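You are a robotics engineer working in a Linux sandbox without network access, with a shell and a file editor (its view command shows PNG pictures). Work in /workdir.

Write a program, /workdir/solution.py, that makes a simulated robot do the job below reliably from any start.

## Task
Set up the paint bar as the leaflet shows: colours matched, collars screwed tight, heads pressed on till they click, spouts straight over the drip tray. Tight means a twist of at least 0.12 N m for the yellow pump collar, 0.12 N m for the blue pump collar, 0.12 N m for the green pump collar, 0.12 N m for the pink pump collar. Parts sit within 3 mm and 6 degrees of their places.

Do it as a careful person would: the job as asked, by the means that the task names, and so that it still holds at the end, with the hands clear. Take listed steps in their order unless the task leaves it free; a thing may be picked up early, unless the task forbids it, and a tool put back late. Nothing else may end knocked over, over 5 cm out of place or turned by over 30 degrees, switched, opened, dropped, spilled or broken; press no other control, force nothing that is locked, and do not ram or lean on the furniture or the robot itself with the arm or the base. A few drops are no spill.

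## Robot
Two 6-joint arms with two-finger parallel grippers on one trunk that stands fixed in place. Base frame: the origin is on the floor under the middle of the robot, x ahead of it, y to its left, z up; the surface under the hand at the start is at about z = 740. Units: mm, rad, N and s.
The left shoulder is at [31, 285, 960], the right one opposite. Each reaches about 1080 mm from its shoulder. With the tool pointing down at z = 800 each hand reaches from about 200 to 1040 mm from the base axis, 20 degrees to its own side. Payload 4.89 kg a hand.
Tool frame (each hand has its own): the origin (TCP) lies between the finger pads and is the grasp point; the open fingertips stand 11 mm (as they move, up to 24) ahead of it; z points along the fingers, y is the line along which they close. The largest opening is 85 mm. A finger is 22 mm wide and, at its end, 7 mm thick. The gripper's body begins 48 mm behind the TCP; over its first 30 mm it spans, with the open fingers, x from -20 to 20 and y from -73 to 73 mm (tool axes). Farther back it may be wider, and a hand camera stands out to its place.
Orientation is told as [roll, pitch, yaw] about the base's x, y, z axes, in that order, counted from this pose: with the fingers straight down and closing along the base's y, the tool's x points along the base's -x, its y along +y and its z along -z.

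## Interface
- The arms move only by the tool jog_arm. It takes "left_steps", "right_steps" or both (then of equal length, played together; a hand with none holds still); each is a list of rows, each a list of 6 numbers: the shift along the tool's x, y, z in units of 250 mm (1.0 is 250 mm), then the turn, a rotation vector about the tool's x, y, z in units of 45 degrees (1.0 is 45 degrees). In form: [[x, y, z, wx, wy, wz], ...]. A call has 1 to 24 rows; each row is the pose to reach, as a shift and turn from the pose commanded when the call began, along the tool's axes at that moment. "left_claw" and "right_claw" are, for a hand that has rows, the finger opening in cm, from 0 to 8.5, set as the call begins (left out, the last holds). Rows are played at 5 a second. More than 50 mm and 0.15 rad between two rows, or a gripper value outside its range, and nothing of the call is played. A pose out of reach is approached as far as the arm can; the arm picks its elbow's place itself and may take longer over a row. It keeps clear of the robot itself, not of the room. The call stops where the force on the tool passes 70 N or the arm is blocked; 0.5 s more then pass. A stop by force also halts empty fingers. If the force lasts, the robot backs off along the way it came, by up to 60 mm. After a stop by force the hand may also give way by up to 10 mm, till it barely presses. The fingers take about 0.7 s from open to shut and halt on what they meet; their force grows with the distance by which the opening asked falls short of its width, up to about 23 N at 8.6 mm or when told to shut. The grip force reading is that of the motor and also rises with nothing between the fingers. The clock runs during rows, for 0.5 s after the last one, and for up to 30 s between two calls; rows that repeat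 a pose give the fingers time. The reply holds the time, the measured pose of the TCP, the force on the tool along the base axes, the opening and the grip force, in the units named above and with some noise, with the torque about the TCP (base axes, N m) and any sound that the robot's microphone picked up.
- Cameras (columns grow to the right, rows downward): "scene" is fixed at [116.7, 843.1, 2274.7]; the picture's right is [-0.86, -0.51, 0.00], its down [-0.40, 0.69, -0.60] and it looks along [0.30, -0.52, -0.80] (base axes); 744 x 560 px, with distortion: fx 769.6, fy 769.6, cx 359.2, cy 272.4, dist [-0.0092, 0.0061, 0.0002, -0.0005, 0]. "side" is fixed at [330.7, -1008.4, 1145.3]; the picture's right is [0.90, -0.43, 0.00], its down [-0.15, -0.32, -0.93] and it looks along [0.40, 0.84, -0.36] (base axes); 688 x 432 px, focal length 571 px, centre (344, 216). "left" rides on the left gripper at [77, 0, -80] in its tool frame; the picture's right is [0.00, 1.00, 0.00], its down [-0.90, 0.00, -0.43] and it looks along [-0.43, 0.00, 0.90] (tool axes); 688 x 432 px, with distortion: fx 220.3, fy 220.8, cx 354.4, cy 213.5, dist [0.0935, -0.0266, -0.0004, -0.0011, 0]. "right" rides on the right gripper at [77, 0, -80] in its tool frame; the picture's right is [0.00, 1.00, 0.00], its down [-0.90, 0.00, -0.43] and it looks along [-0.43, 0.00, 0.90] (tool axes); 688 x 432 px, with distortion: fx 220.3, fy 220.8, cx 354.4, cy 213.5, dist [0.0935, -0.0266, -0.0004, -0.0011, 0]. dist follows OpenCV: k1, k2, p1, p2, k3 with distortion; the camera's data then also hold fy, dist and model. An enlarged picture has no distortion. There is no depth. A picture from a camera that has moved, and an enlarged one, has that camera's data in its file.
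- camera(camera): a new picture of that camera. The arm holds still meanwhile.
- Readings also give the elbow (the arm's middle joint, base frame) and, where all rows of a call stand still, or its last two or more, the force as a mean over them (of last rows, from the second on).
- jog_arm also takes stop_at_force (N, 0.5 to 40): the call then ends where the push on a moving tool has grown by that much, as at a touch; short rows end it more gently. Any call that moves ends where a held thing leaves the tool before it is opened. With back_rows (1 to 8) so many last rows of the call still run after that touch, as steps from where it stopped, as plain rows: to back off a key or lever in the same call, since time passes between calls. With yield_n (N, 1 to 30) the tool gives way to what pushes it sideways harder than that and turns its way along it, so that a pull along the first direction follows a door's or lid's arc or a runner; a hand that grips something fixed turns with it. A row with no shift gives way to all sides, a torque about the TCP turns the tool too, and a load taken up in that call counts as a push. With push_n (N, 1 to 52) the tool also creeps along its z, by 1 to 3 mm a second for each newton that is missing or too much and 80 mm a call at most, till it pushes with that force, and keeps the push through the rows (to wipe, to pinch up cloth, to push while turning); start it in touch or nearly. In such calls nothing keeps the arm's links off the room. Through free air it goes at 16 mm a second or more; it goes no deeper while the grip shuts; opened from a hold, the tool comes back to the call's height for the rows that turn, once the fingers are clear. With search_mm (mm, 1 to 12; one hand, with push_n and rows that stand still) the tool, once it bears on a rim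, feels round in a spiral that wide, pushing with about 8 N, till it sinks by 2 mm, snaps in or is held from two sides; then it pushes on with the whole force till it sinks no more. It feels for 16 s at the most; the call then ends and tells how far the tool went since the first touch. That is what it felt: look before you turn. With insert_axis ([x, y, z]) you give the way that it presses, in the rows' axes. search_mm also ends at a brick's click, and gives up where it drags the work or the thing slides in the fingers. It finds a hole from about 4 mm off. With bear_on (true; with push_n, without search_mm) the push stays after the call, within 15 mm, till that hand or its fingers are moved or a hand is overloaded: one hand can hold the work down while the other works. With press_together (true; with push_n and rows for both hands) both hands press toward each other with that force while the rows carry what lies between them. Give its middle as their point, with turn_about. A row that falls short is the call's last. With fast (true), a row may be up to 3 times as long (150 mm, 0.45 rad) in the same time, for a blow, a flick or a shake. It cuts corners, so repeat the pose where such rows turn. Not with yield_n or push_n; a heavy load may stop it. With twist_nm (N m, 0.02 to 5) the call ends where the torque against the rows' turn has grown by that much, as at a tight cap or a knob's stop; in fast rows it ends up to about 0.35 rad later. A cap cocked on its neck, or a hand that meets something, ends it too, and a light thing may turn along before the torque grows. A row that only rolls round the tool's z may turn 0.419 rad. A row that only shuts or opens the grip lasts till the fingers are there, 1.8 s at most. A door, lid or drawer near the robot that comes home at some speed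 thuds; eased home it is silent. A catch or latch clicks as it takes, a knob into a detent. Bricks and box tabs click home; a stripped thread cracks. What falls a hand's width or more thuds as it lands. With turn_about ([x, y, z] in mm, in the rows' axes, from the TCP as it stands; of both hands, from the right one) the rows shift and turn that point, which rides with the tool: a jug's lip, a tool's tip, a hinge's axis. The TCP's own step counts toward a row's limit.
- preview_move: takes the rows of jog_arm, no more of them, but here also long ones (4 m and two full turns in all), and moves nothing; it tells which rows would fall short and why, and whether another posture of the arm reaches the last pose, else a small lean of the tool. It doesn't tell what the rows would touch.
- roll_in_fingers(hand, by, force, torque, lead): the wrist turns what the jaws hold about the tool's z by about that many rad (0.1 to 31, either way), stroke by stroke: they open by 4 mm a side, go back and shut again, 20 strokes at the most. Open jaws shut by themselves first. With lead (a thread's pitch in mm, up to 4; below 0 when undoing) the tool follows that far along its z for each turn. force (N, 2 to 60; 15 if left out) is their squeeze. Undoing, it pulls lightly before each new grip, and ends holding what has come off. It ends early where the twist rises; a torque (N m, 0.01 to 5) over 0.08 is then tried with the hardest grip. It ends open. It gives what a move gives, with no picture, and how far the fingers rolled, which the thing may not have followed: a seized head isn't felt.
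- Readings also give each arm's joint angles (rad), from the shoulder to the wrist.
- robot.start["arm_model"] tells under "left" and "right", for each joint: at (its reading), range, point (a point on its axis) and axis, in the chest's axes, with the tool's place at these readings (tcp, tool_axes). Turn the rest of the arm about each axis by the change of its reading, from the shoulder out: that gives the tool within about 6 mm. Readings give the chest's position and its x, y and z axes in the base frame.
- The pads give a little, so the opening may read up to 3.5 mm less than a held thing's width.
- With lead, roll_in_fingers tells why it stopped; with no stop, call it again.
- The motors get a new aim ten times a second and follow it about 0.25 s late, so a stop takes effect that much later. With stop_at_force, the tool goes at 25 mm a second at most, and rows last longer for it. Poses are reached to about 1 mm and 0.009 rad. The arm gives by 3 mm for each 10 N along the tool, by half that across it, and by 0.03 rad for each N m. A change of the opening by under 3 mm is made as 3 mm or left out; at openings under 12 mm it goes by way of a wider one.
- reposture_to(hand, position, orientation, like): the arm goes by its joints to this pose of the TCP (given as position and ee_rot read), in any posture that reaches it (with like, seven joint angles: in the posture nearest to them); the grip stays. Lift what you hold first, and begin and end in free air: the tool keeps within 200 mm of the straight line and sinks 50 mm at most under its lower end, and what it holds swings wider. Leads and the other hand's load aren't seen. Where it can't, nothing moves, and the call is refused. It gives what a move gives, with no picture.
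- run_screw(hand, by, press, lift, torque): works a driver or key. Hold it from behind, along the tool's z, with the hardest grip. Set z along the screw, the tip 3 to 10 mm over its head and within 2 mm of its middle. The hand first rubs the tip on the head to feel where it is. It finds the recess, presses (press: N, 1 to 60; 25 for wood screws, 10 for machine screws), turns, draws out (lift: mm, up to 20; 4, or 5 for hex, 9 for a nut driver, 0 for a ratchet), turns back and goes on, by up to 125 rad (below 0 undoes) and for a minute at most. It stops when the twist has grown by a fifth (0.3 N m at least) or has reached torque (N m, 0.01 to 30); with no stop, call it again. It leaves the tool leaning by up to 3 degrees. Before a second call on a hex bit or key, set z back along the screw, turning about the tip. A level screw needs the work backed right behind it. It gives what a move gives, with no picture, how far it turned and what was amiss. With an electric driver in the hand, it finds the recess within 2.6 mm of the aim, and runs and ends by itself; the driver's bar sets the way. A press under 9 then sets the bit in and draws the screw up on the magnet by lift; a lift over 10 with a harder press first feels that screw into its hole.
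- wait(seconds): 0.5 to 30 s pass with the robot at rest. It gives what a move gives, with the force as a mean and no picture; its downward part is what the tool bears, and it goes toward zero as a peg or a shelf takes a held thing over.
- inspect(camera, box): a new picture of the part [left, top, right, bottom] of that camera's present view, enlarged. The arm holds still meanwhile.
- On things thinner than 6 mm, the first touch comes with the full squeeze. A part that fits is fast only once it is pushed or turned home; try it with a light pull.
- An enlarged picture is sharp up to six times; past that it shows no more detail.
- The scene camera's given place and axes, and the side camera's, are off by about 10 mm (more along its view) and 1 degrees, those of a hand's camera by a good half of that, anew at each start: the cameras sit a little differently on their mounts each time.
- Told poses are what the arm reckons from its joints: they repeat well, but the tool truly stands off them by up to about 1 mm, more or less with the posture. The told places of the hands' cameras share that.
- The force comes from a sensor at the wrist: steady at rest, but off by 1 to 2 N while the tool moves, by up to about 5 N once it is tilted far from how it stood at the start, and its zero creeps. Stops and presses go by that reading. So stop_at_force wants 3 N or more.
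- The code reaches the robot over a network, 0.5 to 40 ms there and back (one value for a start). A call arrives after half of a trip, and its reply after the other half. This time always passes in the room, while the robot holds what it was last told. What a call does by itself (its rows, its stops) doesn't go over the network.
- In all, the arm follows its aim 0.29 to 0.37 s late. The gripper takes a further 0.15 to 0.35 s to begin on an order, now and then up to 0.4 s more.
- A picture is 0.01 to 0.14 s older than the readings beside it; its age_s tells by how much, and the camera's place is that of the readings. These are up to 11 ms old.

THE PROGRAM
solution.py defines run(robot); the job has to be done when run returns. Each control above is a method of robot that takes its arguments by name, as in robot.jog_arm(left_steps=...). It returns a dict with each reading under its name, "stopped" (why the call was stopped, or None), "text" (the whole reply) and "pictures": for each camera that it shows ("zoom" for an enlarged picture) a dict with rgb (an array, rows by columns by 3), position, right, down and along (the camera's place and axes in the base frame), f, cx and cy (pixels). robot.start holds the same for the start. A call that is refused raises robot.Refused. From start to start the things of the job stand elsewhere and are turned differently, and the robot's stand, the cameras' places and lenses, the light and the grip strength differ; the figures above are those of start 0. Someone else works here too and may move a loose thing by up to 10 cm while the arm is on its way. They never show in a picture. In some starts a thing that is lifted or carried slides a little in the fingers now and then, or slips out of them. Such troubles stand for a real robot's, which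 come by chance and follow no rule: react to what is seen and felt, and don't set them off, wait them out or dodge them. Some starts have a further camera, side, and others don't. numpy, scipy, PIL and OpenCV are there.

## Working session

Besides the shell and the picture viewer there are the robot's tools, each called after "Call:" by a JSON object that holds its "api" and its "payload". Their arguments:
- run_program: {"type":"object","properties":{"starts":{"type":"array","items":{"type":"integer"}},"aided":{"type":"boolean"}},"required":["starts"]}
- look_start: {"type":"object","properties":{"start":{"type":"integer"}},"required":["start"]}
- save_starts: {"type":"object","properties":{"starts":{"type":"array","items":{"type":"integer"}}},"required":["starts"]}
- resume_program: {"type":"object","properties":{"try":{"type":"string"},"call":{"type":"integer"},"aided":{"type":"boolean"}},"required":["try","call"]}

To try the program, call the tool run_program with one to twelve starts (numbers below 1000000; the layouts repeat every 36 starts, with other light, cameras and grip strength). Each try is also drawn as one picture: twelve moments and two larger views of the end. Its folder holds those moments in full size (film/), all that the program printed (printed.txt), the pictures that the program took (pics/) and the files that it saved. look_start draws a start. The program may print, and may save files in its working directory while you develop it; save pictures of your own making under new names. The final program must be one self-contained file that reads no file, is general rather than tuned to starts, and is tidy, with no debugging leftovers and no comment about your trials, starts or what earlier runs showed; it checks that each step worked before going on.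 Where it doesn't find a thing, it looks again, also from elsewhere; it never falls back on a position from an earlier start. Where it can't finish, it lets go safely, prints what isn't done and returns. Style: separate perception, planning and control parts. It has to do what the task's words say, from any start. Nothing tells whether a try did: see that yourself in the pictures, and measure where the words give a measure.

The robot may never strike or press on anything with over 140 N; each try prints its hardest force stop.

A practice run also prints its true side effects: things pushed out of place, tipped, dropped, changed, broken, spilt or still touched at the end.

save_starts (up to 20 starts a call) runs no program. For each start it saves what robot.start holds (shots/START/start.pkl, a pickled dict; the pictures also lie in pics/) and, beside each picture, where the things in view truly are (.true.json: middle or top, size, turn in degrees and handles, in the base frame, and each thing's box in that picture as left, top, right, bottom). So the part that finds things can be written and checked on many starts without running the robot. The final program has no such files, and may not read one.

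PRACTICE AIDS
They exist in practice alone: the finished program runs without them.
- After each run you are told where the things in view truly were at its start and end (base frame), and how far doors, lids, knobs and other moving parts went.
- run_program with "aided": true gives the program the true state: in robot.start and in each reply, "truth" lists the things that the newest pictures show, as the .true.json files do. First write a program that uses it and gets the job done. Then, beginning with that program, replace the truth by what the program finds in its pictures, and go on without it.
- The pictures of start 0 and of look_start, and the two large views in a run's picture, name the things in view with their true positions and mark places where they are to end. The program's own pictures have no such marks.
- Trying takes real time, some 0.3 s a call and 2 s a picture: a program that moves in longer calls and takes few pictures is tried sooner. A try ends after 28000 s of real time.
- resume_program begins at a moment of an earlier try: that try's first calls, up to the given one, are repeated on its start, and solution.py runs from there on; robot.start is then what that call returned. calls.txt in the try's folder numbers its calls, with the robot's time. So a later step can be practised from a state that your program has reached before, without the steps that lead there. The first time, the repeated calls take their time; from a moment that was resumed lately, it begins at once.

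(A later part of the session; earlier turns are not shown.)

```bash
cd /workdir && cat src/10_models.py src/30_planning.py
```

```text
"""Sets up the paint bar: bottles, pump collars, drip tray and pump heads, in the leaflet's order.

Parts of this file: shapes, perception, planning, control, and the job that uses them.
Lengths are in mm. A pose is a 4 x 4 matrix, in the base frame unless something else is said.
"""
from collections import namedtuple
from functools import lru_cache, partial
from itertools import product

import cv2
import numpy as np
from numpy.linalg import inv, norm
from scipy.ndimage import gaussian_filter1d
from scipy.optimize import linear_sum_assignment
from scipy.spatial.transform import Rotation

TABLE = 740.0
COLOURS = ("yellow", "blue", "green", "pink")


class Trouble(Exception):
    """A step did not go as it should."""


# ======================================================================================
# Shapes: poses, convex pieces, and the things and the gripper built from them
# ======================================================================================

EYE = np.eye(4)
UP = np.array([0.0, 0.0, 1.0])
DOWNWARD = np.diag([-1.0, 1.0, -1.0, 1.0])


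def frame(position=(0, 0, 0), rotvec=(0, 0, 0)):
    """Pose, or stack of poses, from position and rotation vector."""
    position, rotvec = np.broadcast_arrays(np.asarray(position, float), np.asarray(rotvec, float))
    pose = np.tile(EYE, position.shape[:-1] + (1, 1))
    turned = Rotation.from_rotvec(rotvec.reshape(-1, 3).copy()).as_matrix()
    pose[..., :3, :3] = turned.reshape(position.shape + (3,))
    pose[..., :3, 3] = position
    return pose


def shift(x=0.0, y=0.0, z=0.0):
    return frame(np.stack(np.broadcast_arrays(x, y, z), -1))


def turn(axis, degrees):
    return frame(rotvec=np.radians(degrees)[..., None] * np.eye(3)["xyz".index(axis)])


def twist_of(pose):
    """Position and rotation vector of a pose, as six numbers."""
    return np.r_[pose[:3, 3], Rotation.from_matrix(pose[:3, :3]).as_rotvec()]


def carry(pose, points):
    return points @ pose[..., :3, :3].swapaxes(-1, -2) + pose[..., None, :3, 3]


def unit(vectors):
    return vectors / np.maximum(norm(vectors, axis=-1, keepdims=True), 1e-9)


def angle_between(first, second):
    return np.degrees(np.arccos(np.clip((unit(first) * unit(second)).sum(-1), -1, 1)))


def along(start, end):
    """Pose at start whose z axis points at end and whose x axis stays nearest to x."""
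    direction = unit(np.subtract(end, start, dtype=float))
    axis = np.cross(UP, direction) if abs(direction[2]) < 0.9999 else np.array([1.0, 0, 0])
    return frame(start, unit(axis) * np.radians(angle_between(UP, direction)))


def outline(half_x, half_y, radius, z, x=0.0, y=0.0):
    """Points round a level rectangle with rounded corners."""
    arc = np.linspace(0, np.pi / 2, 13 if radius else 1)
    quarters = [np.c_[x + sx * (half_x - radius) + radius * np.cos(arc + k * np.pi / 2),
                      y + sy * (half_y - radius) + radius * np.sin(arc + k * np.pi / 2),
                      np.full(len(arc), z)]
                for k, (sx, sy) in enumerate(((1, 1), (-1, 1), (-1, -1), (1, -1)))]
    return np.concatenate(quarters)


def lathe(*profile):
    return np.concatenate([outline(radius, radius, radius, z) for radius, z in profile])


def block(xs, ys, zs):
    return np.array(list(product(xs, ys, zs)), float)


FACETS = np.array([(np.cos(a), np.sin(a), 0) for a in np.arange(16) * np.pi / 8]
                  + [(0, 0, 1), (0, 0, -1)])


class Piece:
    """Convex solid: its corners, the planes that bound it and points spread over its skin."""

    def __init__(self, corners, look=None, place=EYE, spacing=5.0):
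        reach = (corners @ FACETS.T).max(0)
        normals = FACETS @ place[:3, :3].T
        self.look = look
        self.corners = carry(place, corners)
        self.planes = np.c_[normals, -reach - normals @ place[:3, 3]]
        low, high = corners.min(0), corners.max(0)
        grid = block(*[np.linspace(a, b, int(np.ceil((b - a) / spacing)) + 1)
                       for a, b in zip(low, high)])
        grid = grid[((grid == low) | (grid == high)).any(1)]
        axis = np.c_[np.tile((low + high)[:2] / 2, (len(grid), 1)), grid[:, 2]]
        excess = ((grid - axis) @ FACETS[:16].T / (reach[:16] - axis @ FACETS[:16].T)).max(1)
        self.skin = carry(place, axis + (grid - axis) / np.maximum(excess, 1)[:, None])


def bar(start, end, half_x, half_y, radius=0.0, look=None, spacing=5.0):
    length = norm(np.subtract(end, start))
    corners = np.r_[outline(half_x, half_y, radius, 0), outline(half_x, half_y, radius, length)]
    return Piece(corners, look, along(start, end), spacing)


class Shape:
    """Solid pieces, with the outlines and level rims that show in a picture; rims at z = 0 face down."""

    def __init__(self, solids, outlines=None, rims=()):
        self.solids = solids
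        self.outlines = solids if outlines is None else outlines
        self.rims = rims
        self.planes = np.array([piece.planes for piece in solids])
        self.skin = np.concatenate([piece.skin for piece in solids])
        self.low, self.high = self.skin.min(0), self.skin.max(0)
        self.box = block(*zip(self.low, self.high))


POCKET_X, POCKET_YS, POCKET_FLOOR = 32.0, (-117.0, -39.0, 39.0, 117.0), 8.0
RECESS_X, RECESS_FLOOR = -36.1, 8.7
COLLAR_SEAT, THREAD_START, THREAD_LEAD = 95.0, 102.0, 3.0
HEAD_SEAT, HEAD_HEIGHT, STEM_TOP = 18.5, 20.5, 30.0

STAND = Shape(
    [Piece(block(xs, ys, zs), spacing=20) for xs, ys, zs in (
        ((-70, 70), (-165, 165), (0, POCKET_FLOOR)),
        ((-70, -60.2), (-165, 165), (0, 16)), ((-12, -2), (-165, 165), (0, 16)),
        ((-70, -2), (-165, -143.3), (0, 16)), ((-70, -2), (143.3, 165), (0, 16)),
        ((-2, 8.4), (-165, 165), (0, 36)), ((55.6, 70), (-165, 165), (0, 36)),
        *(((-2, 70), (max(y - 15.4, -165), min(y + 15.4, 165)), (0, 36)) for y in range(-156, 157, 78)))],
    outlines=[Piece(block((-2, 70), (-165, 165), (0, 36)), "wood"),
              Piece(block((-70, -2), (-165, 165), (0, 16)), "wood")],
    rims=[outline(23.6, 23.6, 0, 36, POCKET_X, y) for y in POCKET_YS]
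    + [outline(24.1, 143.3, 0, 16, RECESS_X)])
LABELS = [[block((59, 70), (y - 18, y + 18), (36,)), block((-2,), (y - 18, y + 18), (18, 34)),
           block((-70,), (y - 18, y + 18), (1, 15))] for y in POCKET_YS]
HOLDER = Shape(
    [Piece(block((-36, 36), (-125, 125), (0, 8)), "dark", spacing=12),
     Piece(block((-24, 24), (-125, 125), (72, 80)), "dark", spacing=12),
     Piece(block((-24, 24), (-122, -113.5), (8, 72)), "dark", spacing=12),
     Piece(block((-24, 24), (113.5, 122), (8, 72)), "dark", spacing=12)])
LEAFLET_FACE = bar((-95, 0, 1), (29, 0, 264), 2, 210, look="white", spacing=30)
LEAFLET = Shape([LEAFLET_FACE, Piece(block((-20, 97), (-190, 190), (0, 150)), spacing=60)],
                [LEAFLET_FACE])
BOTTLE = Shape(
    [Piece(np.concatenate([outline(19 + 4 * np.cos(a), 19 + 4 * np.cos(a), 4 * np.cos(a), z)
                           for a in (0, 0.5, 1.0, 1.5)
                           for z in (4 - 4 * np.sin(a), 80 + 4 * np.sin(a))]), "paint", spacing=8),
     Piece(lathe((12, 84), (12, 97.5), (10.9, 99)))],
    rims=[lathe((7.8, 99))])
PUMP = Shape(
    [Piece(lathe((16.5, -10), (16.5, 8.8), (15.3, 10)), "paint"),
     Piece(lathe((2, -80), (2.8, -79.2), (2.8, -18)), spacing=4),
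     Piece(lathe((4.5, 10), (4.5, 29), (3.5, STEM_TOP))),
     Piece(lathe((3.3, -18), (6.5, -15), (6.5, -10)))],
    rims=[lathe((15.8, 10)), lathe((4.5, 10))])
HEAD = Shape(
    [Piece(lathe((12, 0), (12.7, 16), (12.7, 18), (11.5, HEAD_HEIGHT)), "paint"),
     bar((11, 0, 15), (56, 0, 14), 3.4, 3.4, 3.4, "paint"),
     bar((56, 0, 4.6), (54, 0, 15), 3.1, 3.1, 3.1, "paint")],
    rims=[lathe((11.5, HEAD_HEIGHT)), lathe((12, 0)), lathe((4.7, 0))])
TRAY = Shape(
    [Piece(block(xs, ys, zs), spacing=10) for xs, ys, zs in (
        ((-23, -21), (-140, 140), (0, 20)), ((21, 23), (-140, 140), (0, 20)),
        ((-21, 21), (-142, -140), (0, 20)), ((-21, 21), (140, 142), (0, 20)),
        ((-21, 21), (-140, 140), (0, 2)))],
    outlines=[], rims=[outline(22, 141.4, 4, 20)])
# The wall behind the leaflet and what stands on the neighbouring tables, seen from the stand.
ROOM = Shape([Piece(block(xs, ys, (0, top)), spacing=2000) for xs, ys, top in (
    ((420, 600), (-900, 900), 1500), ((-200, 420), (740, 900), 280), ((-200, 420), (-900, -760), 280))], [])
SHAPES = {"stand": STAND, "holder": HOLDER, "leaflet": LEAFLET, "bottle": BOTTLE,
          "pump": PUMP, "head": HEAD, "tray": TRAY, "room": ROOM}


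def tip_ahead(gap):
    """How far the fingertips stand ahead of the TCP at this opening."""
    return np.sqrt(57.15 ** 2 - (gap / 2 - 5) ** 2) - 32.5


@lru_cache(maxsize=None)
def gripper(gap):
    """The gripper in its tool frame; its outlines are the pieces that its own camera sees."""
    half, tip, seen = gap / 2, tip_ahead(gap), []
    for s in (1, -1):
        knuckle = (0, s * (54 + gap * 0.11), -80 - gap * 0.1)
        seen += [Piece(block((-11, 11), (s * half, s * (half + 7)), (tip - 37.5, tip))),
                 Piece(block((-9, 9), (s * (half + 7), s * (half + 14)), (tip - 44, tip - 6)), spacing=7),
                 bar((0, s * (half + 4), tip - 47), (0, s * (half + 31), tip - 50), 13.5, 8, spacing=10),
                 bar((0, s * (half + 24), tip - 48), knuckle, 13.5, 8, spacing=12),
                 bar((0, s * (half + 7), tip - 42), (0, s * 13, -75), 19.5, 6, spacing=13)]
    seen.append(Piece(block((-18, 18), (-30, 30), (-85, -60)), spacing=30))
    unseen = [Piece(block((-20, 20), (-24, 24), (-80, -48)), spacing=14),
              Piece(lathe((39, -80), (39, -150)), spacing=16),
              Piece(block((60, 100), (-16, 16), (-112, -72)), spacing=11),
              Piece(block((38, 60), (-8, 8), (-122, -95)), spacing=16),
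              Piece(block((-52, -28), (-16, 16), (-118, -80)), spacing=13)]
    return Shape(seen + unseen, seen)


class Body:
    """A thing of the room, with the pose at which it was last seen or put."""

    def __init__(self, kind, colour=None, pose=None):
        self.kind, self.colour, self.shape = kind, colour, SHAPES[kind]
        self.name = f"{colour} {kind}" if colour else kind
        self.pose = pose
        self.tried_grasps = []

    @property
    def pose(self):
        return self._pose

    @pose.setter
    def pose(self, pose):
        self._pose = pose
        if pose is not None:
            box = carry(pose, self.shape.box).astype(np.float32)
            self.low, self.high = box.min(0), box.max(0)
            self.planes = (self.shape.planes @ inv(pose)).astype(np.float32)

    def look_of(self, piece):
        """The look of one of its pieces, or of its rims if none is given."""
        if piece is None:
            return "shiny" if self.kind == "tray" else None
        return self.colour if piece.look == "paint" else piece.look

    def at(self, pose):
        return Body(self.kind, self.colour, pose)


def distances(points, bodies, cap):
    """For each set in a stack of point sets, the least distance to the bodies, up to cap."""
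    flat = np.ascontiguousarray(points.reshape(-1, 3).T, np.float32)
    least = np.full(flat.shape[1], cap, np.float32)
    low, high = flat.min(1) - cap, flat.max(1) + cap
    for body in bodies:
        if (body.low > high).any() or (body.high < low).any():
            continue
        near = np.flatnonzero(((flat > body.low[:, None] - cap) & (flat < body.high[:, None] + cap)).all(0))
        if len(near):
            gaps = body.planes[..., :3] @ flat[:, near] + body.planes[..., 3:]
            least[near] = np.minimum(least[near], gaps.max(1).min(0))
    return least.reshape(len(points), -1).min(1)


# ======================================================================================
# Planning: reach, clearance, grasps and paths
# ======================================================================================

class Arm:
    """Kinematics of one arm in its elbow-up posture, with the sizes of the robot's own model."""

    ROLL_LIMIT = 2.9
    LINK_RADIUS = 58.0
    OVERLAP = 270.0

    def __init__(self, name, start):
        model = start["arm_model"][name]
        chest = np.array(start["chest position"], float)
        points, tcp = np.array(model["point"]) + chest, np.array(model["tcp"]) + chest
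        across = np.array(model["axis"][1])
        in_plane = points - np.outer(points @ across, across)
        self.name, self.side, self.base = name, 1 if name == "left" else -1, points[0]
        self.upper, self.fore = norm(in_plane[3] - in_plane[1]), norm(in_plane[4] - in_plane[3])
        self.wrist = norm(np.cross(tcp - points[5], model["axis"][6]))
        self.length = abs((tcp - points[5]) @ model["axis"][6])
        self.offset = (points[5] - self.base) @ across

    def axes(self, position, pointing):
        """Wrist centre, the normal of the arm's plane, and the tool's -x and y at zero roll."""
        centre = position - self.length * pointing
        out = centre[..., :2] - self.base[:2]
        azimuth = np.arctan2(out[..., 1], out[..., 0]) - np.arcsin(
            np.clip(self.offset / np.maximum(norm(out, axis=-1), 1), -1, 1))
        across = np.stack([-np.sin(azimuth), np.cos(azimuth), 0 * azimuth], -1)
        forward = unit(np.cross(pointing, across))
        return centre, across, forward, np.cross(forward, pointing)

    def roll(self, tools):
        _, _, forward, sideways = self.axes(tools[..., :3, 3], tools[..., :3, 2])
        x = -tools[..., :3, 0]
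        return np.arctan2((x * sideways).sum(-1), (x * forward).sum(-1))

    def tool(self, position, pointing, roll):
        """The tool pose with this TCP, z axis and last joint angle."""
        _, _, forward, sideways = self.axes(position, pointing)
        x = -np.cos(roll)[..., None] * forward - np.sin(roll)[..., None] * sideways
        tools = frame(position)
        tools[..., :3, :3] = np.stack([x, np.cross(pointing, x), pointing], -1)
        return tools

    def spare(self, tools):
        """Reach left over at these tool poses; below zero they cannot be reached."""
        pointing = tools[..., :3, 2]
        centre, across, forward, _ = self.axes(tools[..., :3, 3], pointing)
        span = centre - self.wrist * forward - self.offset * across - self.base
        spare = np.minimum(self.upper + self.fore - 6 - norm(span, axis=-1),
                           (span * np.cross(across, UP)).sum(-1) - 200)
        fits = (np.abs(self.roll(tools)) < self.ROLL_LIMIT) & (np.abs((pointing * across).sum(-1)) < 0.9)
        fits &= np.minimum(self.side * centre[..., 1], self.side * tools[..., 1, 3]) > -self.OVERLAP
        return np.where(fits, spare, -100.0)

    def links(self, tools):
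        """Centres of balls that cover the wrist and the forearm."""
        pointing = tools[..., :3, 2]
        centre, across, forward, _ = self.axes(tools[..., :3, 3], pointing)
        first = centre - self.wrist * forward
        motor = first - self.offset * across
        span = motor - self.base
        distance = norm(span, axis=-1, keepdims=True)
< truncated lines 327-428 >
...s, back, width, cost=0.0, fitting=True, axes=EYE, margins=(20, 9)):
    """Grasps round a point, with the TCP this far short of it, from many directions."""
    return [Grasp(frame(point) @ turn("z", yaw) @ axes @ turn("y", -lean) @ DOWNWARD @ shift(z=-back),
                  width, width + margin, cost + 2.0 * rank, fitting)
            for yaw, lean, (rank, margin) in product(yaws, leans, enumerate(margins))]


def both_ways(*angles):
    return sorted({sign * angle for angle in angles for sign in (1, -1)})


def end_to_end(skews, rolls, height, aside, depth, cost):
    """Grasps of a head between its back and its nozzle, which lies aside and this deep in the pad."""
    return [Grasp(shift(55, 0, height) @ turn("z", skew) @ shift(-32) @ turn("x", roll) @ turn("z", yaw)
                  @ DOWNWARD @ shift(side * aside, 0, depth - tip_ahead(71)), 71, 82, cost, False)
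            for skew, roll, yaw, side in product(skews, rolls, (90, 270), (1, -1) if aside else (1,))]


@lru_cache(maxsize=None)
def grasps_of(kind):
    round_about, sideways = range(0, 360, 15), (turn("x", 90), turn("x", -90))
    if kind == "bottle":
        faces, leans = (0, 90, 180, 270), both_ways(0, 12, 24, 36, 48, 60)
        return (pinches((0, 0, 66), faces, leans, 8, 46)
                + pinches((0, 0, 52), faces, both_ways(48, 60, 90, 120), 10, 46, 2)
                + pinches((0, 0, 68), faces, leans, 24, 46, 4, False)
                + pinches((0, 0, 97.5), round_about, both_ways(44, 52), 18, 24, 8, False, margins=(18,)))
    if kind == "pump":
        leans = both_ways(0, 15, 25, 35, 45, 55, 65, 75, 90, 105, 120, 135)
        return (pinches((0, 0, 0), round_about, leans, 14, 33, margins=(17, 8))
                + pinches((0, 0, 22), round_about, leans, 17, 9, 3, False, margins=(14,))
                + [grasp for z in (-36, -66) for grasp in
                   pinches((0, 0, z), round_about, leans[:7] + leans[-7:], 18, 5.6, 3 - z / 40, False, margins=(14,))]
                + [grasp for axes in sideways for grasp in
                   pinches((0, 0, 0), round_about, (0,), 32.5, 20, 4, False, axes, (12,))])
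    if kind == "head":
        return ([grasp for lean, skew in product(both_ways(0, 15, 30, 45, 60), (0, -22, 22)) for grasp in
                 pinches((0, 0, 10 + abs(lean) / 7), (skew, 180 + skew), (lean,), 16.5, 24, abs(skew) / 15,
                         margins=(18, 9))]
                + pinches((0, 0, 8), (0, 180), (180,), 17, 24, 2, False)
                + [grasp for roll, yaw in product(range(0, 360, 15), (0, 180)) for grasp in
                   pinches((36, 0, 14.4), (0,), both_ways(0, 30, 45), 18, 7, 6, False,
                           turn("x", roll) @ turn("z", yaw), (12,))]
                + end_to_end((0,), both_ways(125, 135, 145), 8, 0, 3.5, 2)
                + end_to_end((10, -10), both_ways(45), 13, 9.5, 1.5, 2)
                + end_to_end((10, -10), both_ways(90), 10, 0, 2.1, 3))
    return [grasp for x, y, lean in product((-22.5, 22.5), (0, -25, 25), both_ways(0, 15, 30)) for grasp in
            pinches((x, y, 20 + abs(lean) / 7), (90, 270), (lean,), 13, 2.5, abs(y) / 12, margins=(22, 13))]


STANDOFF, STEEPEST = 60.0, 62.0
BACKING = shift(z=-np.array([0, 12, 25, 40, STANDOFF]))

# Who carries, with which grasp, along which shifts away from the pick-up, and to which pose.
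Transfer = namedtuple("Transfer", "arm grasp exit goal cost")
# Poses that a thing may end at, the straight way down to them, and the bodies that it may touch.
Target = namedtuple("Target", "poses rise partners fitting")


def plan_pick(arm, body, grasp, others):
    """Cost of this grasp, and the shifts that take the thing out into the open."""
    tool = body.pose @ grasp.tool
    cost = crowding(arm, tool @ BACKING, grasp.opening, others)
    if cost < np.inf:
        cost = max(cost, crowding(arm, tool[None], grasp.width, others))
    if cost == np.inf or distances(carry(tool @ BACKING, gripper(round(grasp.opening)).skin), [body], 2).min() < 0.8:
        return np.inf, None
    skin = carry(body.pose, body.shape.skin)
    touch = min(distances(skin[None], others, 2)[0] - 1, 0)
    back, axis = -tool[:3, 2], body.pose[:3, 2]
    inward = unit(np.r_[arm.base[:2] - tool[:2, 3], 0])
    level = [way for way in (back * (1, 1, 0), axis * (1, 1, 0), -axis * (1, 1, 0)) if norm(way) > 0.3]
    ways = [UP * 45, UP * 100, unit(UP + inward) * 60, back * 70, unit(back + UP) * 70, axis * 100]
    ways += [unit(way) * length + UP * 8 for length in (70, 130) for way in level]
    for rank, way in enumerate(ways):
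        steps = UP * 4 + np.linspace(0, 1, 2 + int(norm(way) // 12))[:, None] * way
        above = steps[-1] + UP * np.arange(0, 100, 15)[:, None]
        if way[2] > 0 and distances(skin + steps[:, None], others, 2).min() > touch \
                and distances(skin + above[:, None], others, 6).min() > 5:
            crowded = crowding(arm, frame(steps) @ tool, grasp.width, others)
            if crowded < np.inf:
                return max(cost, crowded) + 0.3 * rank, frame(steps)
    return np.inf, None


def release_gap(grasp):
    return min(grasp.opening, grasp.width + 12)


def plan_transfer(body, target, arms, scenery, active=None):
    """The best way to carry body to the target with one grasp, or None."""
    others = [other for other in scenery if other.name != body.name]
    grasps = [grasp for grasp in grasps_of(body.kind) if (grasp.fitting or not target.fitting)
              and body.pose[2, :3] @ grasp.tool[:3, 2] < -0.45]
    if not grasps or not len(target.poses):
        return None
    holds = np.array([grasp.tool for grasp in grasps])
    picks, places = body.pose @ holds, target.poses[None] @ holds[:, None]
    leans = [angle_between(tools[..., :3, 2], -UP) for tools in (picks, places)]
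    base = (np.array([grasp.cost for grasp in grasps]) + (leans[0] / 40) ** 2)[:, None]
    base = base + np.where(leans[1] > STEEPEST, np.inf, leans[1] / 12 if target.fitting else (leans[1] / 40) ** 2)
    if target.fitting:
        base = base + 0.7 * (1 + places[..., 0, 0])
    for tried in body.tried_grasps:
        base = base + 5 * (norm((picks - tried) * (40, 40, 40, 1), axis=(1, 2)) < 25)[:, None]
    queue = []
    for arm in arms:
        spare = np.minimum(np.minimum(arm.spare(picks), arm.spare(picks @ BACKING[-1]))[:, None],
                           np.minimum(arm.spare(places), arm.spare(shift(z=target.rise) @ places)))
        rolls = arm.roll(picks)[:, None], arm.roll(places)
        costs = base + np.where(spare < (5 if target.fitting else 0), np.inf, np.maximum(25 - spare, 0) / 6)
        costs += 0.15 * np.abs(rolls[0] - rolls[1]) + 3 * np.maximum(np.maximum(*map(np.abs, rolls)) - 2.6, 0)
        costs += 1.5 * (arm is not active)
        queue += [(row.min(), i, arm, row) for i, row in enumerate(costs) if row.min() < np.inf]
    best = Transfer(None, None, None, None, np.inf)
    for least, i, arm, row in sorted(queue, key=lambda entry: entry[0]):
        if least >= best.cost:
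            break
        pick_cost, way_out = plan_pick(arm, body, grasps[i], others)
        for k in np.argsort(row)[:12]:
            if pick_cost + row[k] >= best.cost:
                break
            lowering = shift(z=np.linspace(0, target.rise, 4)) @ places[i, k]
            leaving = np.r_[lowering, places[i, k] @ BACKING[1:]]
            cost = pick_cost + row[k] + 0.5 * crowding(arm, leaving, release_gap(grasps[i]), others)
            if cost < best.cost:
                best = Transfer(arm, grasps[i], way_out, target.poses[k], cost)
    return best if best.arm else None


def in_the_way(body, target, scenery):
    """The bodies that lie where this one has to go."""
    skin = carry(shift(z=np.linspace(0, target.rise, 4)) @ target.poses[0], body.shape.skin)
    return [other for other in scenery if other.name != body.name and other not in target.partners
            and distances(skin, [other], 2).min() < 1]


# How a thing is laid down: as it should lie and, for a head, so that it drops back onto its base.
RESTS = {"bottle": [EYE], "tray": [EYE], "pump": shift(z=16.5) @ turn("y", 90) @ SYMMETRIES["pump"],
         "head": [EYE, shift(z=4), shift(z=6) @ turn("x", 30), shift(z=6) @ turn("x", -30)]}
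HEAD_ON_SIDE = shift(z=13) @ turn("x", np.array([90, -90]))


def free_spots(body, scenery):
    """Places on the table in front of the stand with room for body and hand, best first."""
    others = [other for other in scenery if other.name != body.name]
    stand = next(other for other in scenery if other.kind == "stand")
    spots = block(stand.pose[0, 3] - np.arange(130, 300, 20), np.arange(-460, 461, 20), (TABLE + 10,))
    spots = spots[spots[:, 0] > 380]
    room = distances(spots[:, None], others, 200) - (150 if body.kind == "tray" else 60)
    worth = np.minimum(room, 50) - 0.12 * np.abs(spots[:, 1] - stand.pose[1, 3]) - 0.05 * np.abs(spots[:, 0] - 620)
    chosen = []
    for spot in spots[np.argsort(-worth)][room[np.argsort(-worth)] > 0] - UP * 10:
        if all(norm(spot - other) > 110 for other in chosen):
            chosen.append(spot)
    return chosen[:4]


def rests_at(body, spot):
    """For each of twelve headings, the poses in which body is laid with its middle on the spot.

    A head that is upside down cannot be righted at once, and is laid on its side."""
    rests = np.array(HEAD_ON_SIDE if body.kind == "head" and body.pose[2, 2] < -0.5 else RESTS[body.kind])
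    middle = frame(-carry(rests[0], body.shape.box).mean(0) * (1, 1, 0))
    return frame(spot) @ turn("z", np.arange(0, 360, 30))[:, None] @ middle @ rests


def plan_laying(arm, body, grasp, held, scenery):
    """A pose on the table at which the hand can put down what it holds, or None."""
    others = [other for other in scenery if other.name != body.name]
    for spot in free_spots(body, scenery):
        poses = rests_at(body, spot).reshape(-1, 4, 4)
        tools = poses @ inv(held)
        leans = angle_between(tools[:, :3, 2], -UP)
        for k in np.argsort(leans + 3 * np.abs(arm.roll(tools)))[:40]:
            way = np.r_[shift(z=[3, 40]) @ tools[k], shift(z=3) @ tools[k] @ BACKING]
            if leans[k] < STEEPEST and crowding(arm, way, release_gap(grasp), others) < 3:
                return poses[k]
    return None


def plan_relay(body, target, arms, scenery, active=None):
    """A transfer to a free spot from which body can go on to the target, if one is given."""
    others = [other for other in scenery if other.name != body.name]
    best, target = None, target if body.pose[2, 2] > -0.5 or body.kind != "head" else None
    for spot in free_spots(body, scenery):
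        poses = []
        for lying in rests_at(body, spot):
            onward = target and plan_transfer(body.at(lying[0]), target, arms, scenery)
            if (onward or not target) and distances(carry(lying[:1], body.shape.skin), others, 30)[0] > 20:
                poses.append((onward.cost if onward else 0.0, lying))
        good = [lying for cost, lying in poses if cost < min(entry[0] for entry in poses) + 4]
        for choice in (good, [lying for _, lying in poses]) if poses else ():
            best = best or plan_transfer(body, Target(np.concatenate(choice), 40, (), False), arms, scenery, active)
        if best:
            return best
    return None


# Tool poses for one clockwise stroke round an upright axis, and how far apart they are.
Stroke = namedtuple("Stroke", "arm grip start span")


def plan_stroke(pump, arms, scenery, active=None):
    """The hand, grip and wrist sweep with which to turn an upright pump's collar."""
    others = [other for other in scenery if other.name != pump.name]
    angles, best = np.arange(0, 720, 5), (np.inf, None)
    for arm, lean in product(arms, both_ways(0, 10, 20, 30)):
        grip = turn("y", -lean) @ DOWNWARD @ shift(z=-16 - abs(lean) / 6)
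        tools = frame(pump.pose[:3, 3]) @ turn("z", angles) @ grip
        spare = np.min([arm.spare(shift(z=z) @ tools) for z in (-8, 10)], 0)
        fine = (spare > 6) & (arm.spare(shift(z=25) @ tools @ shift(z=-20)) > -5 * abs(lean))
        if fine.any():
            fine[fine] = clearance(arm, shift(z=-7) @ tools[fine], 44, [o for o in others if o.colour != pump.colour])[0] > 3
        edges = np.flatnonzero(np.diff(np.r_[0, fine, 0])).reshape(-1, 2)
        for first, last in edges:
            span = min(angles[last - 1] - angles[first], 190 if lean else 340)
            cost = abs(lean) / 5 + 900 / max(span, 1) + 1.5 * (arm is not active) + max(20 - spare[first:last].min(), 0) / 10
            if span >= 40 and cost < best[0]:
                best = (cost, Stroke(arm, grip, angles[last - 1], span))
    return best[1]


def plan_press(head, arms, scenery, active=None):
    """An arm, and a tool pose at which its shut fingertips touch the middle of the head's top."""
    others = [other for other in scenery if other.colour != head.colour]
    options = []
    for arm, yaw, lean in product(arms, range(0, 360, 30), (0, 15, 30, 45)):
        tip = shift(-11 * np.sign(lean), 0, -tip_ahead(0))
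        tool = tool_at(carry(head.pose, UP * HEAD_HEIGHT)[0], yaw, lean) @ tip
        cost = crowding(arm, shift(z=np.array([-10, 0, 25])) @ tool, 0, others)
        options.append((cost + lean / 10 + abs(arm.roll(tool)) / 3 + 1.5 * (arm is not active), arm, tool))
    cost, arm, tool = min(options, key=lambda entry: entry[0])
    if cost == np.inf:
        raise Trouble(f"no hand can press on the {head.name}")
    return arm, tool


def overhead(arm, body):
    """Tool poses from which the hand's camera sees both ends of a long body alike, best first."""
    yaw = np.degrees(np.arctan2(body.pose[1, 0], body.pose[0, 0]))
    tools = [arm.within_reach(tool_at((*body.pose[:2, 3], TABLE + 200), yaw + half) @ shift(-25))
             for half in (0, 180)]
    return sorted(tools, key=lambda tool: abs(arm.roll(tool)))


def parking(arm):
    """Where a hand waits while the other works; it sees its half of the table from there."""
    return tool_at((470, arm.side * 490, TABLE + 350), 0, 10)


def survey_poses(arm, stand):
    """Tool poses that show the stand from several sides, and this arm's half of the table."""
    x, y, s = stand.pose[0, 3], stand.pose[1, 3], arm.side
    return [arm.within_reach(tool_at((ahead, aside, TABLE + height), yaw, tilt))
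            for ahead, aside, height, yaw, tilt in (
                (x - 60, s * 430, 250, 0, 16), (x + 130, s * 470, 260, -s * 120, -8),
                (x + 10, y + s * 60, 280, -s * 90, 0), (x - 110, y + s * 40, 300, 0, 0),
                (x + 70, y + s * 230, 270, s * 70, 0))]


def poses_round(arm, point):
    """Tool poses from which the hand's camera looks at a point from different sides."""
    return [arm.within_reach(tool_at(point, yaw, tilt) @ shift(-30, 0, -240))
            for yaw, tilt in ((0, 15), (-arm.side * 80, 15), (arm.side * 80, 15), (0, 40), (-arm.side * 140, 10))]
```

```bash
cd /workdir && sed -n 60,175p src/30_planning.py
```

```text
    def links(self, tools):
        """Centres of balls that cover the wrist and the forearm."""
        pointing = tools[..., :3, 2]
        centre, across, forward, _ = self.axes(tools[..., :3, 3], pointing)
        first = centre - self.wrist * forward
        motor = first - self.offset * across
        span = motor - self.base
        distance = norm(span, axis=-1, keepdims=True)
        ahead = (self.upper ** 2 - self.fore ** 2 + distance ** 2) / (2 * distance)
        elbow = self.base + span / distance * ahead + unit(np.cross(span, across)) * np.sqrt(
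            np.maximum(self.upper ** 2 - ahead ** 2, 0))
        balls = [centre + 55 * pointing, centre, (centre + first) / 2, first, (first + motor) / 2]
        return np.stack(balls + [motor + (elbow - motor) * t for t in np.linspace(0, 0.8, 6)], -2)

    def between(self, first, last, step=45.0, turn_step=0.135):
        """Tool poses from first (left out) to last: a straight line, with an even wrist roll."""
        rolls = self.roll(np.array([first, last]))
        count = int(max(norm(last[:3, 3] - first[:3, 3]) / step, abs(rolls[1] - rolls[0]) / turn_step))
        while True:
            t = np.r_[0, np.arange(count + 1) + 0.5, count + 1][:, None] / (count + 1)
            tools = self.tool(first[:3, 3] * (1 - t) + last[:3, 3] * t,
                              unit(first[:3, 2] * (1 - t) + last[:3, 2] * t),
                              rolls[0] * (1 - t[:, 0]) + rolls[1] * t[:, 0])
            steps = Rotation.from_matrix((inv(tools[:-1]) @ tools[1:])[:, :3, :3]).magnitude()
            if steps.max() < turn_step or count > 200:
                return tools[1:]
            count += 1 + count // 8

    def within_reach(self, tool, spare=15.0):
        """This tool pose, drawn toward the shoulder as far as needed."""
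        inward = unit(np.r_[self.base[:2] - tool[:2, 3], 0])
        options = frame(np.arange(0, 400, 10)[:, None] * inward) @ tool
        return options[np.argmax(self.spare(options) > spare)]


def tool_at(position, yaw=0.0, tilt=0.0):
    """Tool pose with the fingers down, leaned forward by tilt and then turned by yaw (degrees)."""
    return frame(position) @ turn("z", yaw) @ turn("y", -tilt) @ DOWNWARD


def clearance(arm, tools, gap, bodies, load=None, cap=10.0):
    """At each tool pose, the room between arm and bodies, and between arm and table.

    A load is a set of points in the tool frame; it counts as part of the arm."""
    skin = gripper(round(gap)).skin
    points = carry(tools, skin if load is None else np.r_[skin, load])
    balls, radius = arm.links(tools), arm.LINK_RADIUS
    return (np.minimum(distances(points, bodies, cap), distances(balls, bodies, cap + radius) - radius),
            np.minimum(points[..., 2].min(-1), balls[..., 2].min(-1) - radius) - TABLE)


def crowding(arm, tools, gap, bodies):
    """Cost of taking the gripper through these poses; infinite where it would not get through."""
    if arm.spare(tools).min() < 0:
        return np.inf
    room, height = (values.min() for values in clearance(arm, tools, gap, bodies))
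    return np.inf if min(room, height) < 0.8 else max(8 - room, 0) ** 2 / 8 + max(2.5 - height, 0)


def plan_route(arm, start, goal, gap, bodies, load=None):
    """Rows of tool poses from start to goal that pass well over the things on the table."""
    ends = np.array([start, goal])
    rooms, heights = clearance(arm, ends, gap, bodies, load, 22)
    slack = min(arm.spare(ends).min() - 1, 0)

    def leeway(values):
        return np.minimum(values, 0.65 * np.minimum(values, 60)) - 1

    def passable(stops):
        legs = list(zip(stops[:-1], stops[1:]))
        tools = np.concatenate([arm.between(first, last, 22, 0.135) for first, last in legs])
        if arm.spare(tools).min() < slack:
            return False
        away = norm(tools[:, None, :3, 3] - ends[:, :3, 3], axis=-1)
        aside = norm(tools[:, None, :2, 3] - ends[:, :2, 3], axis=-1)
        room, height = clearance(arm, tools, gap, bodies, load, 22)
        return ((room >= np.minimum((leeway(rooms) + 0.12 * away).min(1), 20)).all()
                and (height >= np.minimum((leeway(heights) + 0.5 * aside).min(1), 110)).all())

    def options():
        yield []
        lowest = ends[:, 2, 3] - heights
        for height in (125, 165, 210, 280):
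            raised = [arm.within_reach(shift(z=max(low + height - end[2, 3], 0)) @ end, 3)
                      for end, low in zip(ends, lowest)]
            yield raised[1:]
            yield raised[:1]
            yield raised
        chance = np.random.default_rng(0)
        for _ in range(150):
            stops = []
            for end in ends:
                position = end[:3, 3] + chance.uniform((-200, -120, 20), (40, 120, 280))
                pointing = unit(end[:3, 2] - UP * chance.uniform(0, 2))
                stops.append(arm.within_reach(arm.tool(position, pointing, arm.roll(end)), 3))
            yield stops

    for stops in options():
        stops = [start] + [stop for stop in stops if norm(stop - ends, axis=(1, 2)).min() > 5] + [goal]
        if passable(stops):
            return np.concatenate([arm.between(first, last) for first, last in zip(stops[:-1], stops[1:])])
    raise Trouble(f"no free way for the {arm.name} hand")


# The tool's pose in the thing's frame, the width between the pads, the opening on the way in,
# how much worse than the best grasp it is, and whether the thing can be fitted with it.
Grasp = namedtuple("Grasp", "tool width opening cost fitting")


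def pinches(point, yaws, leans, back, width, cost=0.0, fitting=True, axes=EYE, margins=(20, 9)):
    """Grasps round a point, with the TCP this far short of it, from many directions."""
    return [Grasp(frame(point) @ turn("z", yaw) @ axes @ turn("y", -lean) @ DOWNWARD @ shift(z=-back),
                  width, width + margin, cost + 2.0 * rank, fitting)
            for yaw, lean, (rank, margin) in product(yaws, leans, enumerate(margins))]
```

```bash
cd /workdir && cat src/40_control.py; sed -n 1,270p src/50_job.py
```

```text
# ======================================================================================
# Control: one hand's moves, grip, senses and camera
# ======================================================================================

ROW_UNITS = np.repeat([250.0, np.pi / 4], 3)
ROWS_PER_CALL = 20


class Hand:
    """Plays tool poses as rows, and keeps the pose last commanded and the last readings."""

    def __init__(self, robot, name):
        self.robot, self.name, self.reply = robot, name, robot.start
        self.arm = Arm(name, robot.start)
        self.camera = Camera(robot.start["pictures"][name])
        self.aim = self.tool
        self.clicked = False

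    def reading(self, key):
        return np.array(self.reply[f"{self.name}_{key}"], float)

    @property
    def tool(self):
        turned = Rotation.from_euler("xyz", self.reading("ee_rot"))
        return frame(self.reading("position"), turned.as_rotvec()) @ DOWNWARD

    @property
    def gap(self):
        return float(np.clip(self.reading("finger_gap"), 0, 85))

    def send(self, rows, gap=None, **guards):
        """One call of rows in mm and rad; tells whether it ran to its end.

        Rows count from the commanded pose, which is never told: it is tracked here, and drawn
        toward the measured pose, which scatters round it."""
        if gap is not None:
            guards[f"{self.name}_claw"] = float(np.clip(gap, 0, 85)) / 10
        try:
            self.reply = self.robot.jog_arm(**{f"{self.name}_steps": (rows / ROW_UNITS).tolist()}, **guards)
        except self.robot.Refused as refusal:
            raise Trouble(f"a move was refused: {refusal}") from refusal
        self.clicked |= any(line.startswith("heard") and ("snap" in line or "click" in line)
                            for line in self.reply["text"].splitlines())
        self.aim = self.aim @ frame(rows[-1, :3], rows[-1, 3:])
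        astray = twist_of(inv(self.aim) @ self.tool)
        lost = self.reply["stopped"] or "push_n" in guards or norm(astray[:3]) > 3 or norm(astray[3:]) > 0.03
        self.aim = self.tool if lost else self.aim @ frame(astray[:3] / 2, astray[3:] / 3)
        return not self.reply["stopped"]

    def play(self, tools, gap=None, **guards):
        """Goes through the tool poses; tells whether nothing stopped the hand."""
        for first in range(0, len(tools), ROWS_PER_CALL):
            batch = tools[first:first + ROWS_PER_CALL]
            if not self.send(np.array([twist_of(inv(self.aim) @ tool) for tool in batch]), gap, **guards):
                return False
            if not guards and norm(self.tool[:3, 3] - batch[-1][:3, 3]) > 12:
                raise Trouble(f"the {self.name} hand fell short")
        return True

    def go(self, tool, step=25.0, **guards):
        """A short straight move."""
        way = twist_of(inv(self.aim) @ tool)
        count = int(max(norm(way[:3]) / step, norm(way[3:]) / 0.1)) + 1
        shares = np.arange(1, count + 1)[:, None] / count
        return self.play(self.aim @ frame(way[:3] * shares, way[3:] * shares), **guards)

    def lower(self, distance, force, step=4.0):
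        """Goes straight down; tells whether something stopped the hand with this force."""
        return not self.go(shift(z=-distance) @ self.aim, step, stop_at_force=force)

    def feel_in(self, force, radius):
        """Feels round for the way down while bearing on a rim."""
        self.send(np.zeros((3, 6)), push_n=force, search_mm=radius, insert_axis=(-self.aim[2, :3]).tolist())

    def sweep(self, centre, degrees, step, lead=0.0, **guards):
        """Turns about the vertical through centre, rising by lead for each anticlockwise turn."""
        angles = np.linspace(0, degrees, min(int(abs(degrees) / step) + 2, 25))[1:]
        tools = frame(centre) @ shift(z=lead * angles / 360) @ turn("z", angles) @ frame(-centre) @ self.aim
        return self.send(np.c_[(inv(self.aim) @ tools)[:, :3, 3], np.outer(np.radians(angles), self.aim[2, :3])],
                         **guards)

    def twist_about(self, centre):
        """The torque on the tool about the vertical through centre, in N m."""
        lever = (self.tool[:3, 3] - centre) / 1000
        return self.reading("ft_torque")[2] + np.cross(lever, self.reading("ft_force"))[2]

    def grip(self, gap):
        self.send(np.zeros((1, 6)), gap)
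        for _ in range(2):
            if gap > 0 and abs(self.gap - gap) > 3.5:
                self.send(np.zeros((2, 6)))

    def holds(self, grasp):
        return max(grasp.width - 4.5, 1.5) < self.gap < grasp.width + 3

    def look(self, points=None):
        """A new view: the whole picture, or the part with these points enlarged."""
        if points is None:
            picture = self.robot.camera(camera=self.name)["pictures"][self.name]
        else:
            box = self.camera.box_round(self.tool, points)
            picture = self.robot.inspect(camera=self.name, box=box)["pictures"]["zoom"]
        return View(self.camera, picture, self.tool, self.gap)

    def first_view(self):
        return View(self.camera, self.robot.start["pictures"][self.name], self.tool, self.gap)


# ======================================================================================
# The job
# ======================================================================================

# Heights above its place at which a part first meets what takes it, at which the hand may let it
# go, and at which the hand looks at both; and the force with which it is pushed home.
Fitting = namedtuple("Fitting", "meeting entered overview push")
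FITTINGS = {"bottle": Fitting(36 - POCKET_FLOOR, 4.0, 70, 9),
            "pump": Fitting(179 - COLLAR_SEAT, 26.0, 104, 9),
            "tray": Fitting(16 - RECESS_FLOOR, 2.5, 38, 9),
            "head": Fitting(STEM_TOP - HEAD_SEAT, 6.5, 36, 13.5)}
TIGHT, TIGHTENING = 0.15, 0.2
PATIENCE = 7.0

# What the working hand holds: the body, the grasp, its pose in the tool frame and where it lay.
Load = namedtuple("Load", "body grasp held origin")


class Moved(Trouble):
    """Things are not where the plan had them; the hand is empty and clear."""


class Lost(Trouble):
    """A thing is nowhere to be seen."""


class Job:
    def __init__(self, robot):
        self.hands = [Hand(robot, name) for name in ("left", "right")]
        self.arms = [hand.arm for hand in self.hands]
        self.scene = Scene()
        self.hand = None
        self.load = None
        self.missing = set()
        self.fastened = set()
        self.effort = dict.fromkeys(self.scene.parts, 0.0)

    # ---- getting about -----------------------------------------------------------------

    @property
    def active(self):
        return self.hand and self.hand.arm

    def use(self, arm):
        """Makes this arm the working one, with the other parked."""
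        if self.active not in (None, arm):
            self.park()
        self.hand = self.hands[self.arms.index(arm)]
        return self.hand

    def park(self):
        if self.hand:
            self.travel(parking(self.hand.arm), 85)
        self.hand = None

    def travel(self, tool, gap=None):
        """Takes the working hand, with what it holds, over the things to a tool pose."""
        hand, body = self.hand, self.load and self.load.body
        cargo = body and carry(self.load.held, body.shape.skin)
        if body and body.kind == "bottle":
            cargo = np.r_[cargo, cargo - 25 * tool[2, :3]]
        route = plan_route(hand.arm, hand.aim, tool, max(gap or 0, hand.gap), self.scene.others(body), cargo)
        if not hand.play(route, gap):
            raise Trouble(f"the {hand.name} hand was stopped on its way: {hand.reply['stopped']}")
        if body:
            body.pose = hand.tool @ self.load.held

    def back_off(self, distance=STANDOFF):
        """Draws the open hand away from what it stands at."""
        hand, shares = self.hand, np.linspace(0.1, 1, 5)[:, None]
        back = -hand.aim[:3, 2]
        inward = unit(np.r_[hand.arm.base[:2] - hand.aim[:2, 3], 0])
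        ways = [frame(shares * distance * way) @ hand.aim
                for way in (back, unit(back + UP), UP, unit(back + 0.3 * inward))]
        rooms = [clearance(hand.arm, way, hand.gap, self.scene.known, cap=4)[0].min()
                 + min(hand.arm.spare(way).min(), 0) for way in ways]
        hand.go(hand.arm.within_reach(ways[int(np.argmax(np.round(rooms)))][-1], -2))

    # ---- finding things ----------------------------------------------------------------

    def views_from(self, arm, tools, points=None):
        """Yields a view from each of these tool poses that the hand can get to."""
        self.use(arm)
        for tool in tools:
            if arm.spare(tool) > 0 and np.min(clearance(arm, tool[None], 85, self.scene.known, cap=30)) > 20:
                self.travel(tool, 85)
                yield self.hand.look(points)

    def survey(self):
        """Finds the stand, learns both cameras' mountings on it, and finds everything else."""
        scene, views = self.scene, [hand.first_view() for hand in self.hands]
        for hand in self.hands:
            hand.play(hand.arm.between(hand.aim, parking(hand.arm)))
            views.append(hand.look())
        middle = [tool_at((x, 0, TABLE + 360), 0, 12) for x in (500, 620, 400)]
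        more = self.views_from(self.arms[0], middle)
        while not (poses := search(scene.stand, views, [], shift(760, 0, TABLE), (320, 320), STANCES["stand"][0])):
            views.append(next(more, None))
            if views[-1] is None:
                raise Lost("the stand is not to be seen")
        scene.stand.pose = poses[0]
        scene.room.pose = frame(poses[0][:3, 3])
        for hand in reversed(self.hands):
            views += self.views_from(hand.arm, survey_poses(hand.arm, scene.stand))
            if calibrate(hand.camera, scene.stand, views) < SURE["stand"]:
                raise Trouble(f"the {hand.name} camera's views of the stand do not agree")
        scene.read_labels(views)
        for body in [scene.leaflet, scene.holder] + scene.parts:
            if not scene.locate(body, views) and body in scene.parts:
                self.missing.add(body)

    def look_for(self, body):
        """Looks for a body: first round where it was, then all over the table."""
        scene, views = self.scene, []
        last = scene.holder.pose if body.pose is None else body.pose
        rounds = [(arm, survey_poses(arm, scene.stand) + [parking(arm)]) for arm in self.arms]
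        if last is not None:
            arm = max(self.arms, key=lambda arm: arm.side * last[1, 3] + 150 * (arm is self.active))
            rounds = [(arm, poses_round(arm, last[:3, 3]))] + rounds[::arm.side]
        for arm, tools in rounds:
            for view in self.views_from(arm, tools):
                views.append(view)
                scene.follow_moves(view, body)
                if len(views) > 1 and scene.locate(body, views):
                    self.missing.discard(body)
                    if body in scene.parts:
                        scene.note_seating(body)
                    return
        raise Lost(f"the {body.name} is not to be seen")

    def look_over(self, tray):
        """A view that shows the whole tray from above."""
        views = self.views_from(self.active, overhead(self.active, tray), carry(tray.pose, 1.25 * TRAY.box))
        return next(views, None) or self.hand.look()

    def find_again(self, body, view):
        """Checks in this view that things lie where the plan has them."""
        scene, planned = self.scene, body.pose
        if not scene.follow(body, view):
            self.missing.add(body)
            raise Moved(f"the {body.name} is gone")
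        if scene.follow_moves(view, body) or mismatch(body, planned, body.pose) > 7:
            raise Moved(f"something has moved at the {body.name}")

    def check_stand(self, view):
        """Notes where the stand now is, with all that is seated in it."""
        if not (self.scene.confirm(self.scene.stand, view) or self.scene.follow(self.scene.stand, self.hand.look())):
            self.missing.add(self.scene.stand)
            raise Trouble("the stand is not where it was")

    # ---- picking up and putting down ---------------------------------------------------

    def approach(self, body, grasp):
        """Brings the open hand before a body, and makes sure that it lies as planned."""
        if body.kind == "tray":
            self.find_again(body, self.look_over(body))
        overseen = body.pose
        self.travel(body.pose @ grasp.tool @ BACKING[-1], grasp.opening)
        self.find_again(body, self.hand.look())
        if body.kind == "tray":
            body.pose = overseen

    def take(self, body, plan):
        """Shuts the fingers on a body."""
        grasp, hand = plan.grasp, self.use(plan.arm)
        self.approach(body, grasp)
        tool = body.pose @ grasp.tool
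        body.tried_grasps.append(tool)
        hand.go(tool @ shift(z=-40))
        if not hand.go(tool, 5, stop_at_force=6) and norm(hand.tool[:3, 3] - tool[:3, 3]) > 3:
            raise Trouble(f"the fingers met something at the {body.name}")
        hand.grip(0)
        hand.clicked = False
        if not hand.holds(grasp):
            raise Trouble(f"the fingers missed the {body.name}")
        along_pads = twist_of(inv(hand.tool) @ tool) * (1, 0, 1, 0, 1, 0)
        self.load = Load(body, grasp, frame(along_pads[:3], along_pads[3:]) @ inv(grasp.tool), body.pose)

    def pick(self, body, plan):
        self.take(body, plan)
        self.fastened.discard(body)
        if not self.hand.play(plan.exit @ self.hand.aim):
            raise Trouble(f"the {body.name} did not come along")
        body.pose = self.hand.tool @ self.load.held
        self.check_grip()

    def let_go(self):
        (body, grasp, held, _), self.load = self.load, None
        self.scene.put(body, self.hand.tool @ held)
        self.hand.grip(release_gap(grasp))
        self.back_off()

    def check_grip(self):
        if not self.hand.holds(self.load.grasp):
            raise Trouble(f"the {self.load.body.name} has slipped out")

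    def check_load(self, points):
        """Looks at the held body and these points, and notes how it sits in the fingers; gives the view.

        What is pinched at a thin part is mostly hidden by the fingers, and is taken to sit as it did."""
        body, grasp, held, _ = self.load
        self.check_grip()
        view = self.hand.look(np.r_[carry(self.hand.tool @ held, body.shape.box), points])
        if grasp.width > 15:
            self.load = self.load._replace(held=self.scene.in_hand(body, view, held))
        body.pose = view.tool @ self.load.held
        return view

    def lay_down(self, pose):
        """Puts the held body down at this pose."""
        hand = self.hand
        self.travel(hand.arm.within_reach(shift(z=50) @ pose @ inv(self.load.held), 0))
        self.check_load(carry(pose, self.load.body.shape.box))
        tool = shift(z=20) @ pose @ inv(self.load.held)
        if hand.arm.spare(tool) > 0 and angle_between(tool[:3, 2], -UP) < STEEPEST + 4:
            hand.go(tool)
        hand.lower(60, 3.5)
        self.let_go()

    def relay(self, body, plan):
        """Carries a body to a spot where it is easier to take."""
        self.pick(body, plan)
        self.lay_down(plan.goal)
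        if body.kind == "head" and not plan.grasp.fitting:
            self.missing.add(body)

    # ---- clearing up after trouble -----------------------------------------------------

    def put_aside(self):
        """Lifts the held body clear and lays it on a free spot, or else where it came from."""
        hand, (body, grasp, held, origin) = self.hand, self.load
        rise = self.scene.nearest_place(body)[2, 3] + FITTINGS[body.kind].overview - (hand.tool @ held)[2, 3]
        if norm((hand.tool @ held - self.scene.nearest_place(body))[:2, 3]) < 30 and rise > 0:
            hand.go(hand.arm.within_reach(shift(z=rise) @ hand.aim, -2))
        pose = plan_laying(hand.arm, body, grasp, held, self.scene.known)
        self.lay_down(origin if pose is None else pose)

    def set_down(self):
        """Lowers the held body onto whatever is under it, and lets go."""
        lowest = carry(self.hand.tool @ self.load.held, self.load.body.shape.box)[:, 2].min()
        self.hand.lower(max(lowest - TABLE, 0) + 10, 3.5)
        self.let_go()

    def withdraw(self):
        """Opens the empty hand and draws it back; what has slipped out is taken to lie below."""
        if self.load:
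            (body, _, held, _), self.load = self.load, None
            pose = self.hand.tool @ held
            body.pose = shift(z=TABLE - carry(pose, body.shape.box)[:, 2].min()) @ pose
        self.hand.grip(max(self.hand.gap + 12, 25))
        self.back_off()

    def recover(self, body):
        """After trouble: empties the hand safely and draws it back; the body has to be found anew."""
        self.missing.add(body)
        for step in (self.put_aside, self.set_down, self.withdraw) if self.hand else ():
            holding = self.load and self.hand.holds(self.load.grasp)
            try:
                if holding and self.is_in(body):
                    return self.let_go()
                if holding or step == self.withdraw:
                    return step()
            except Trouble as trouble:
                print(trouble)

    # ---- putting parts in their places -------------------------------------------------

    def target(self, part):
```

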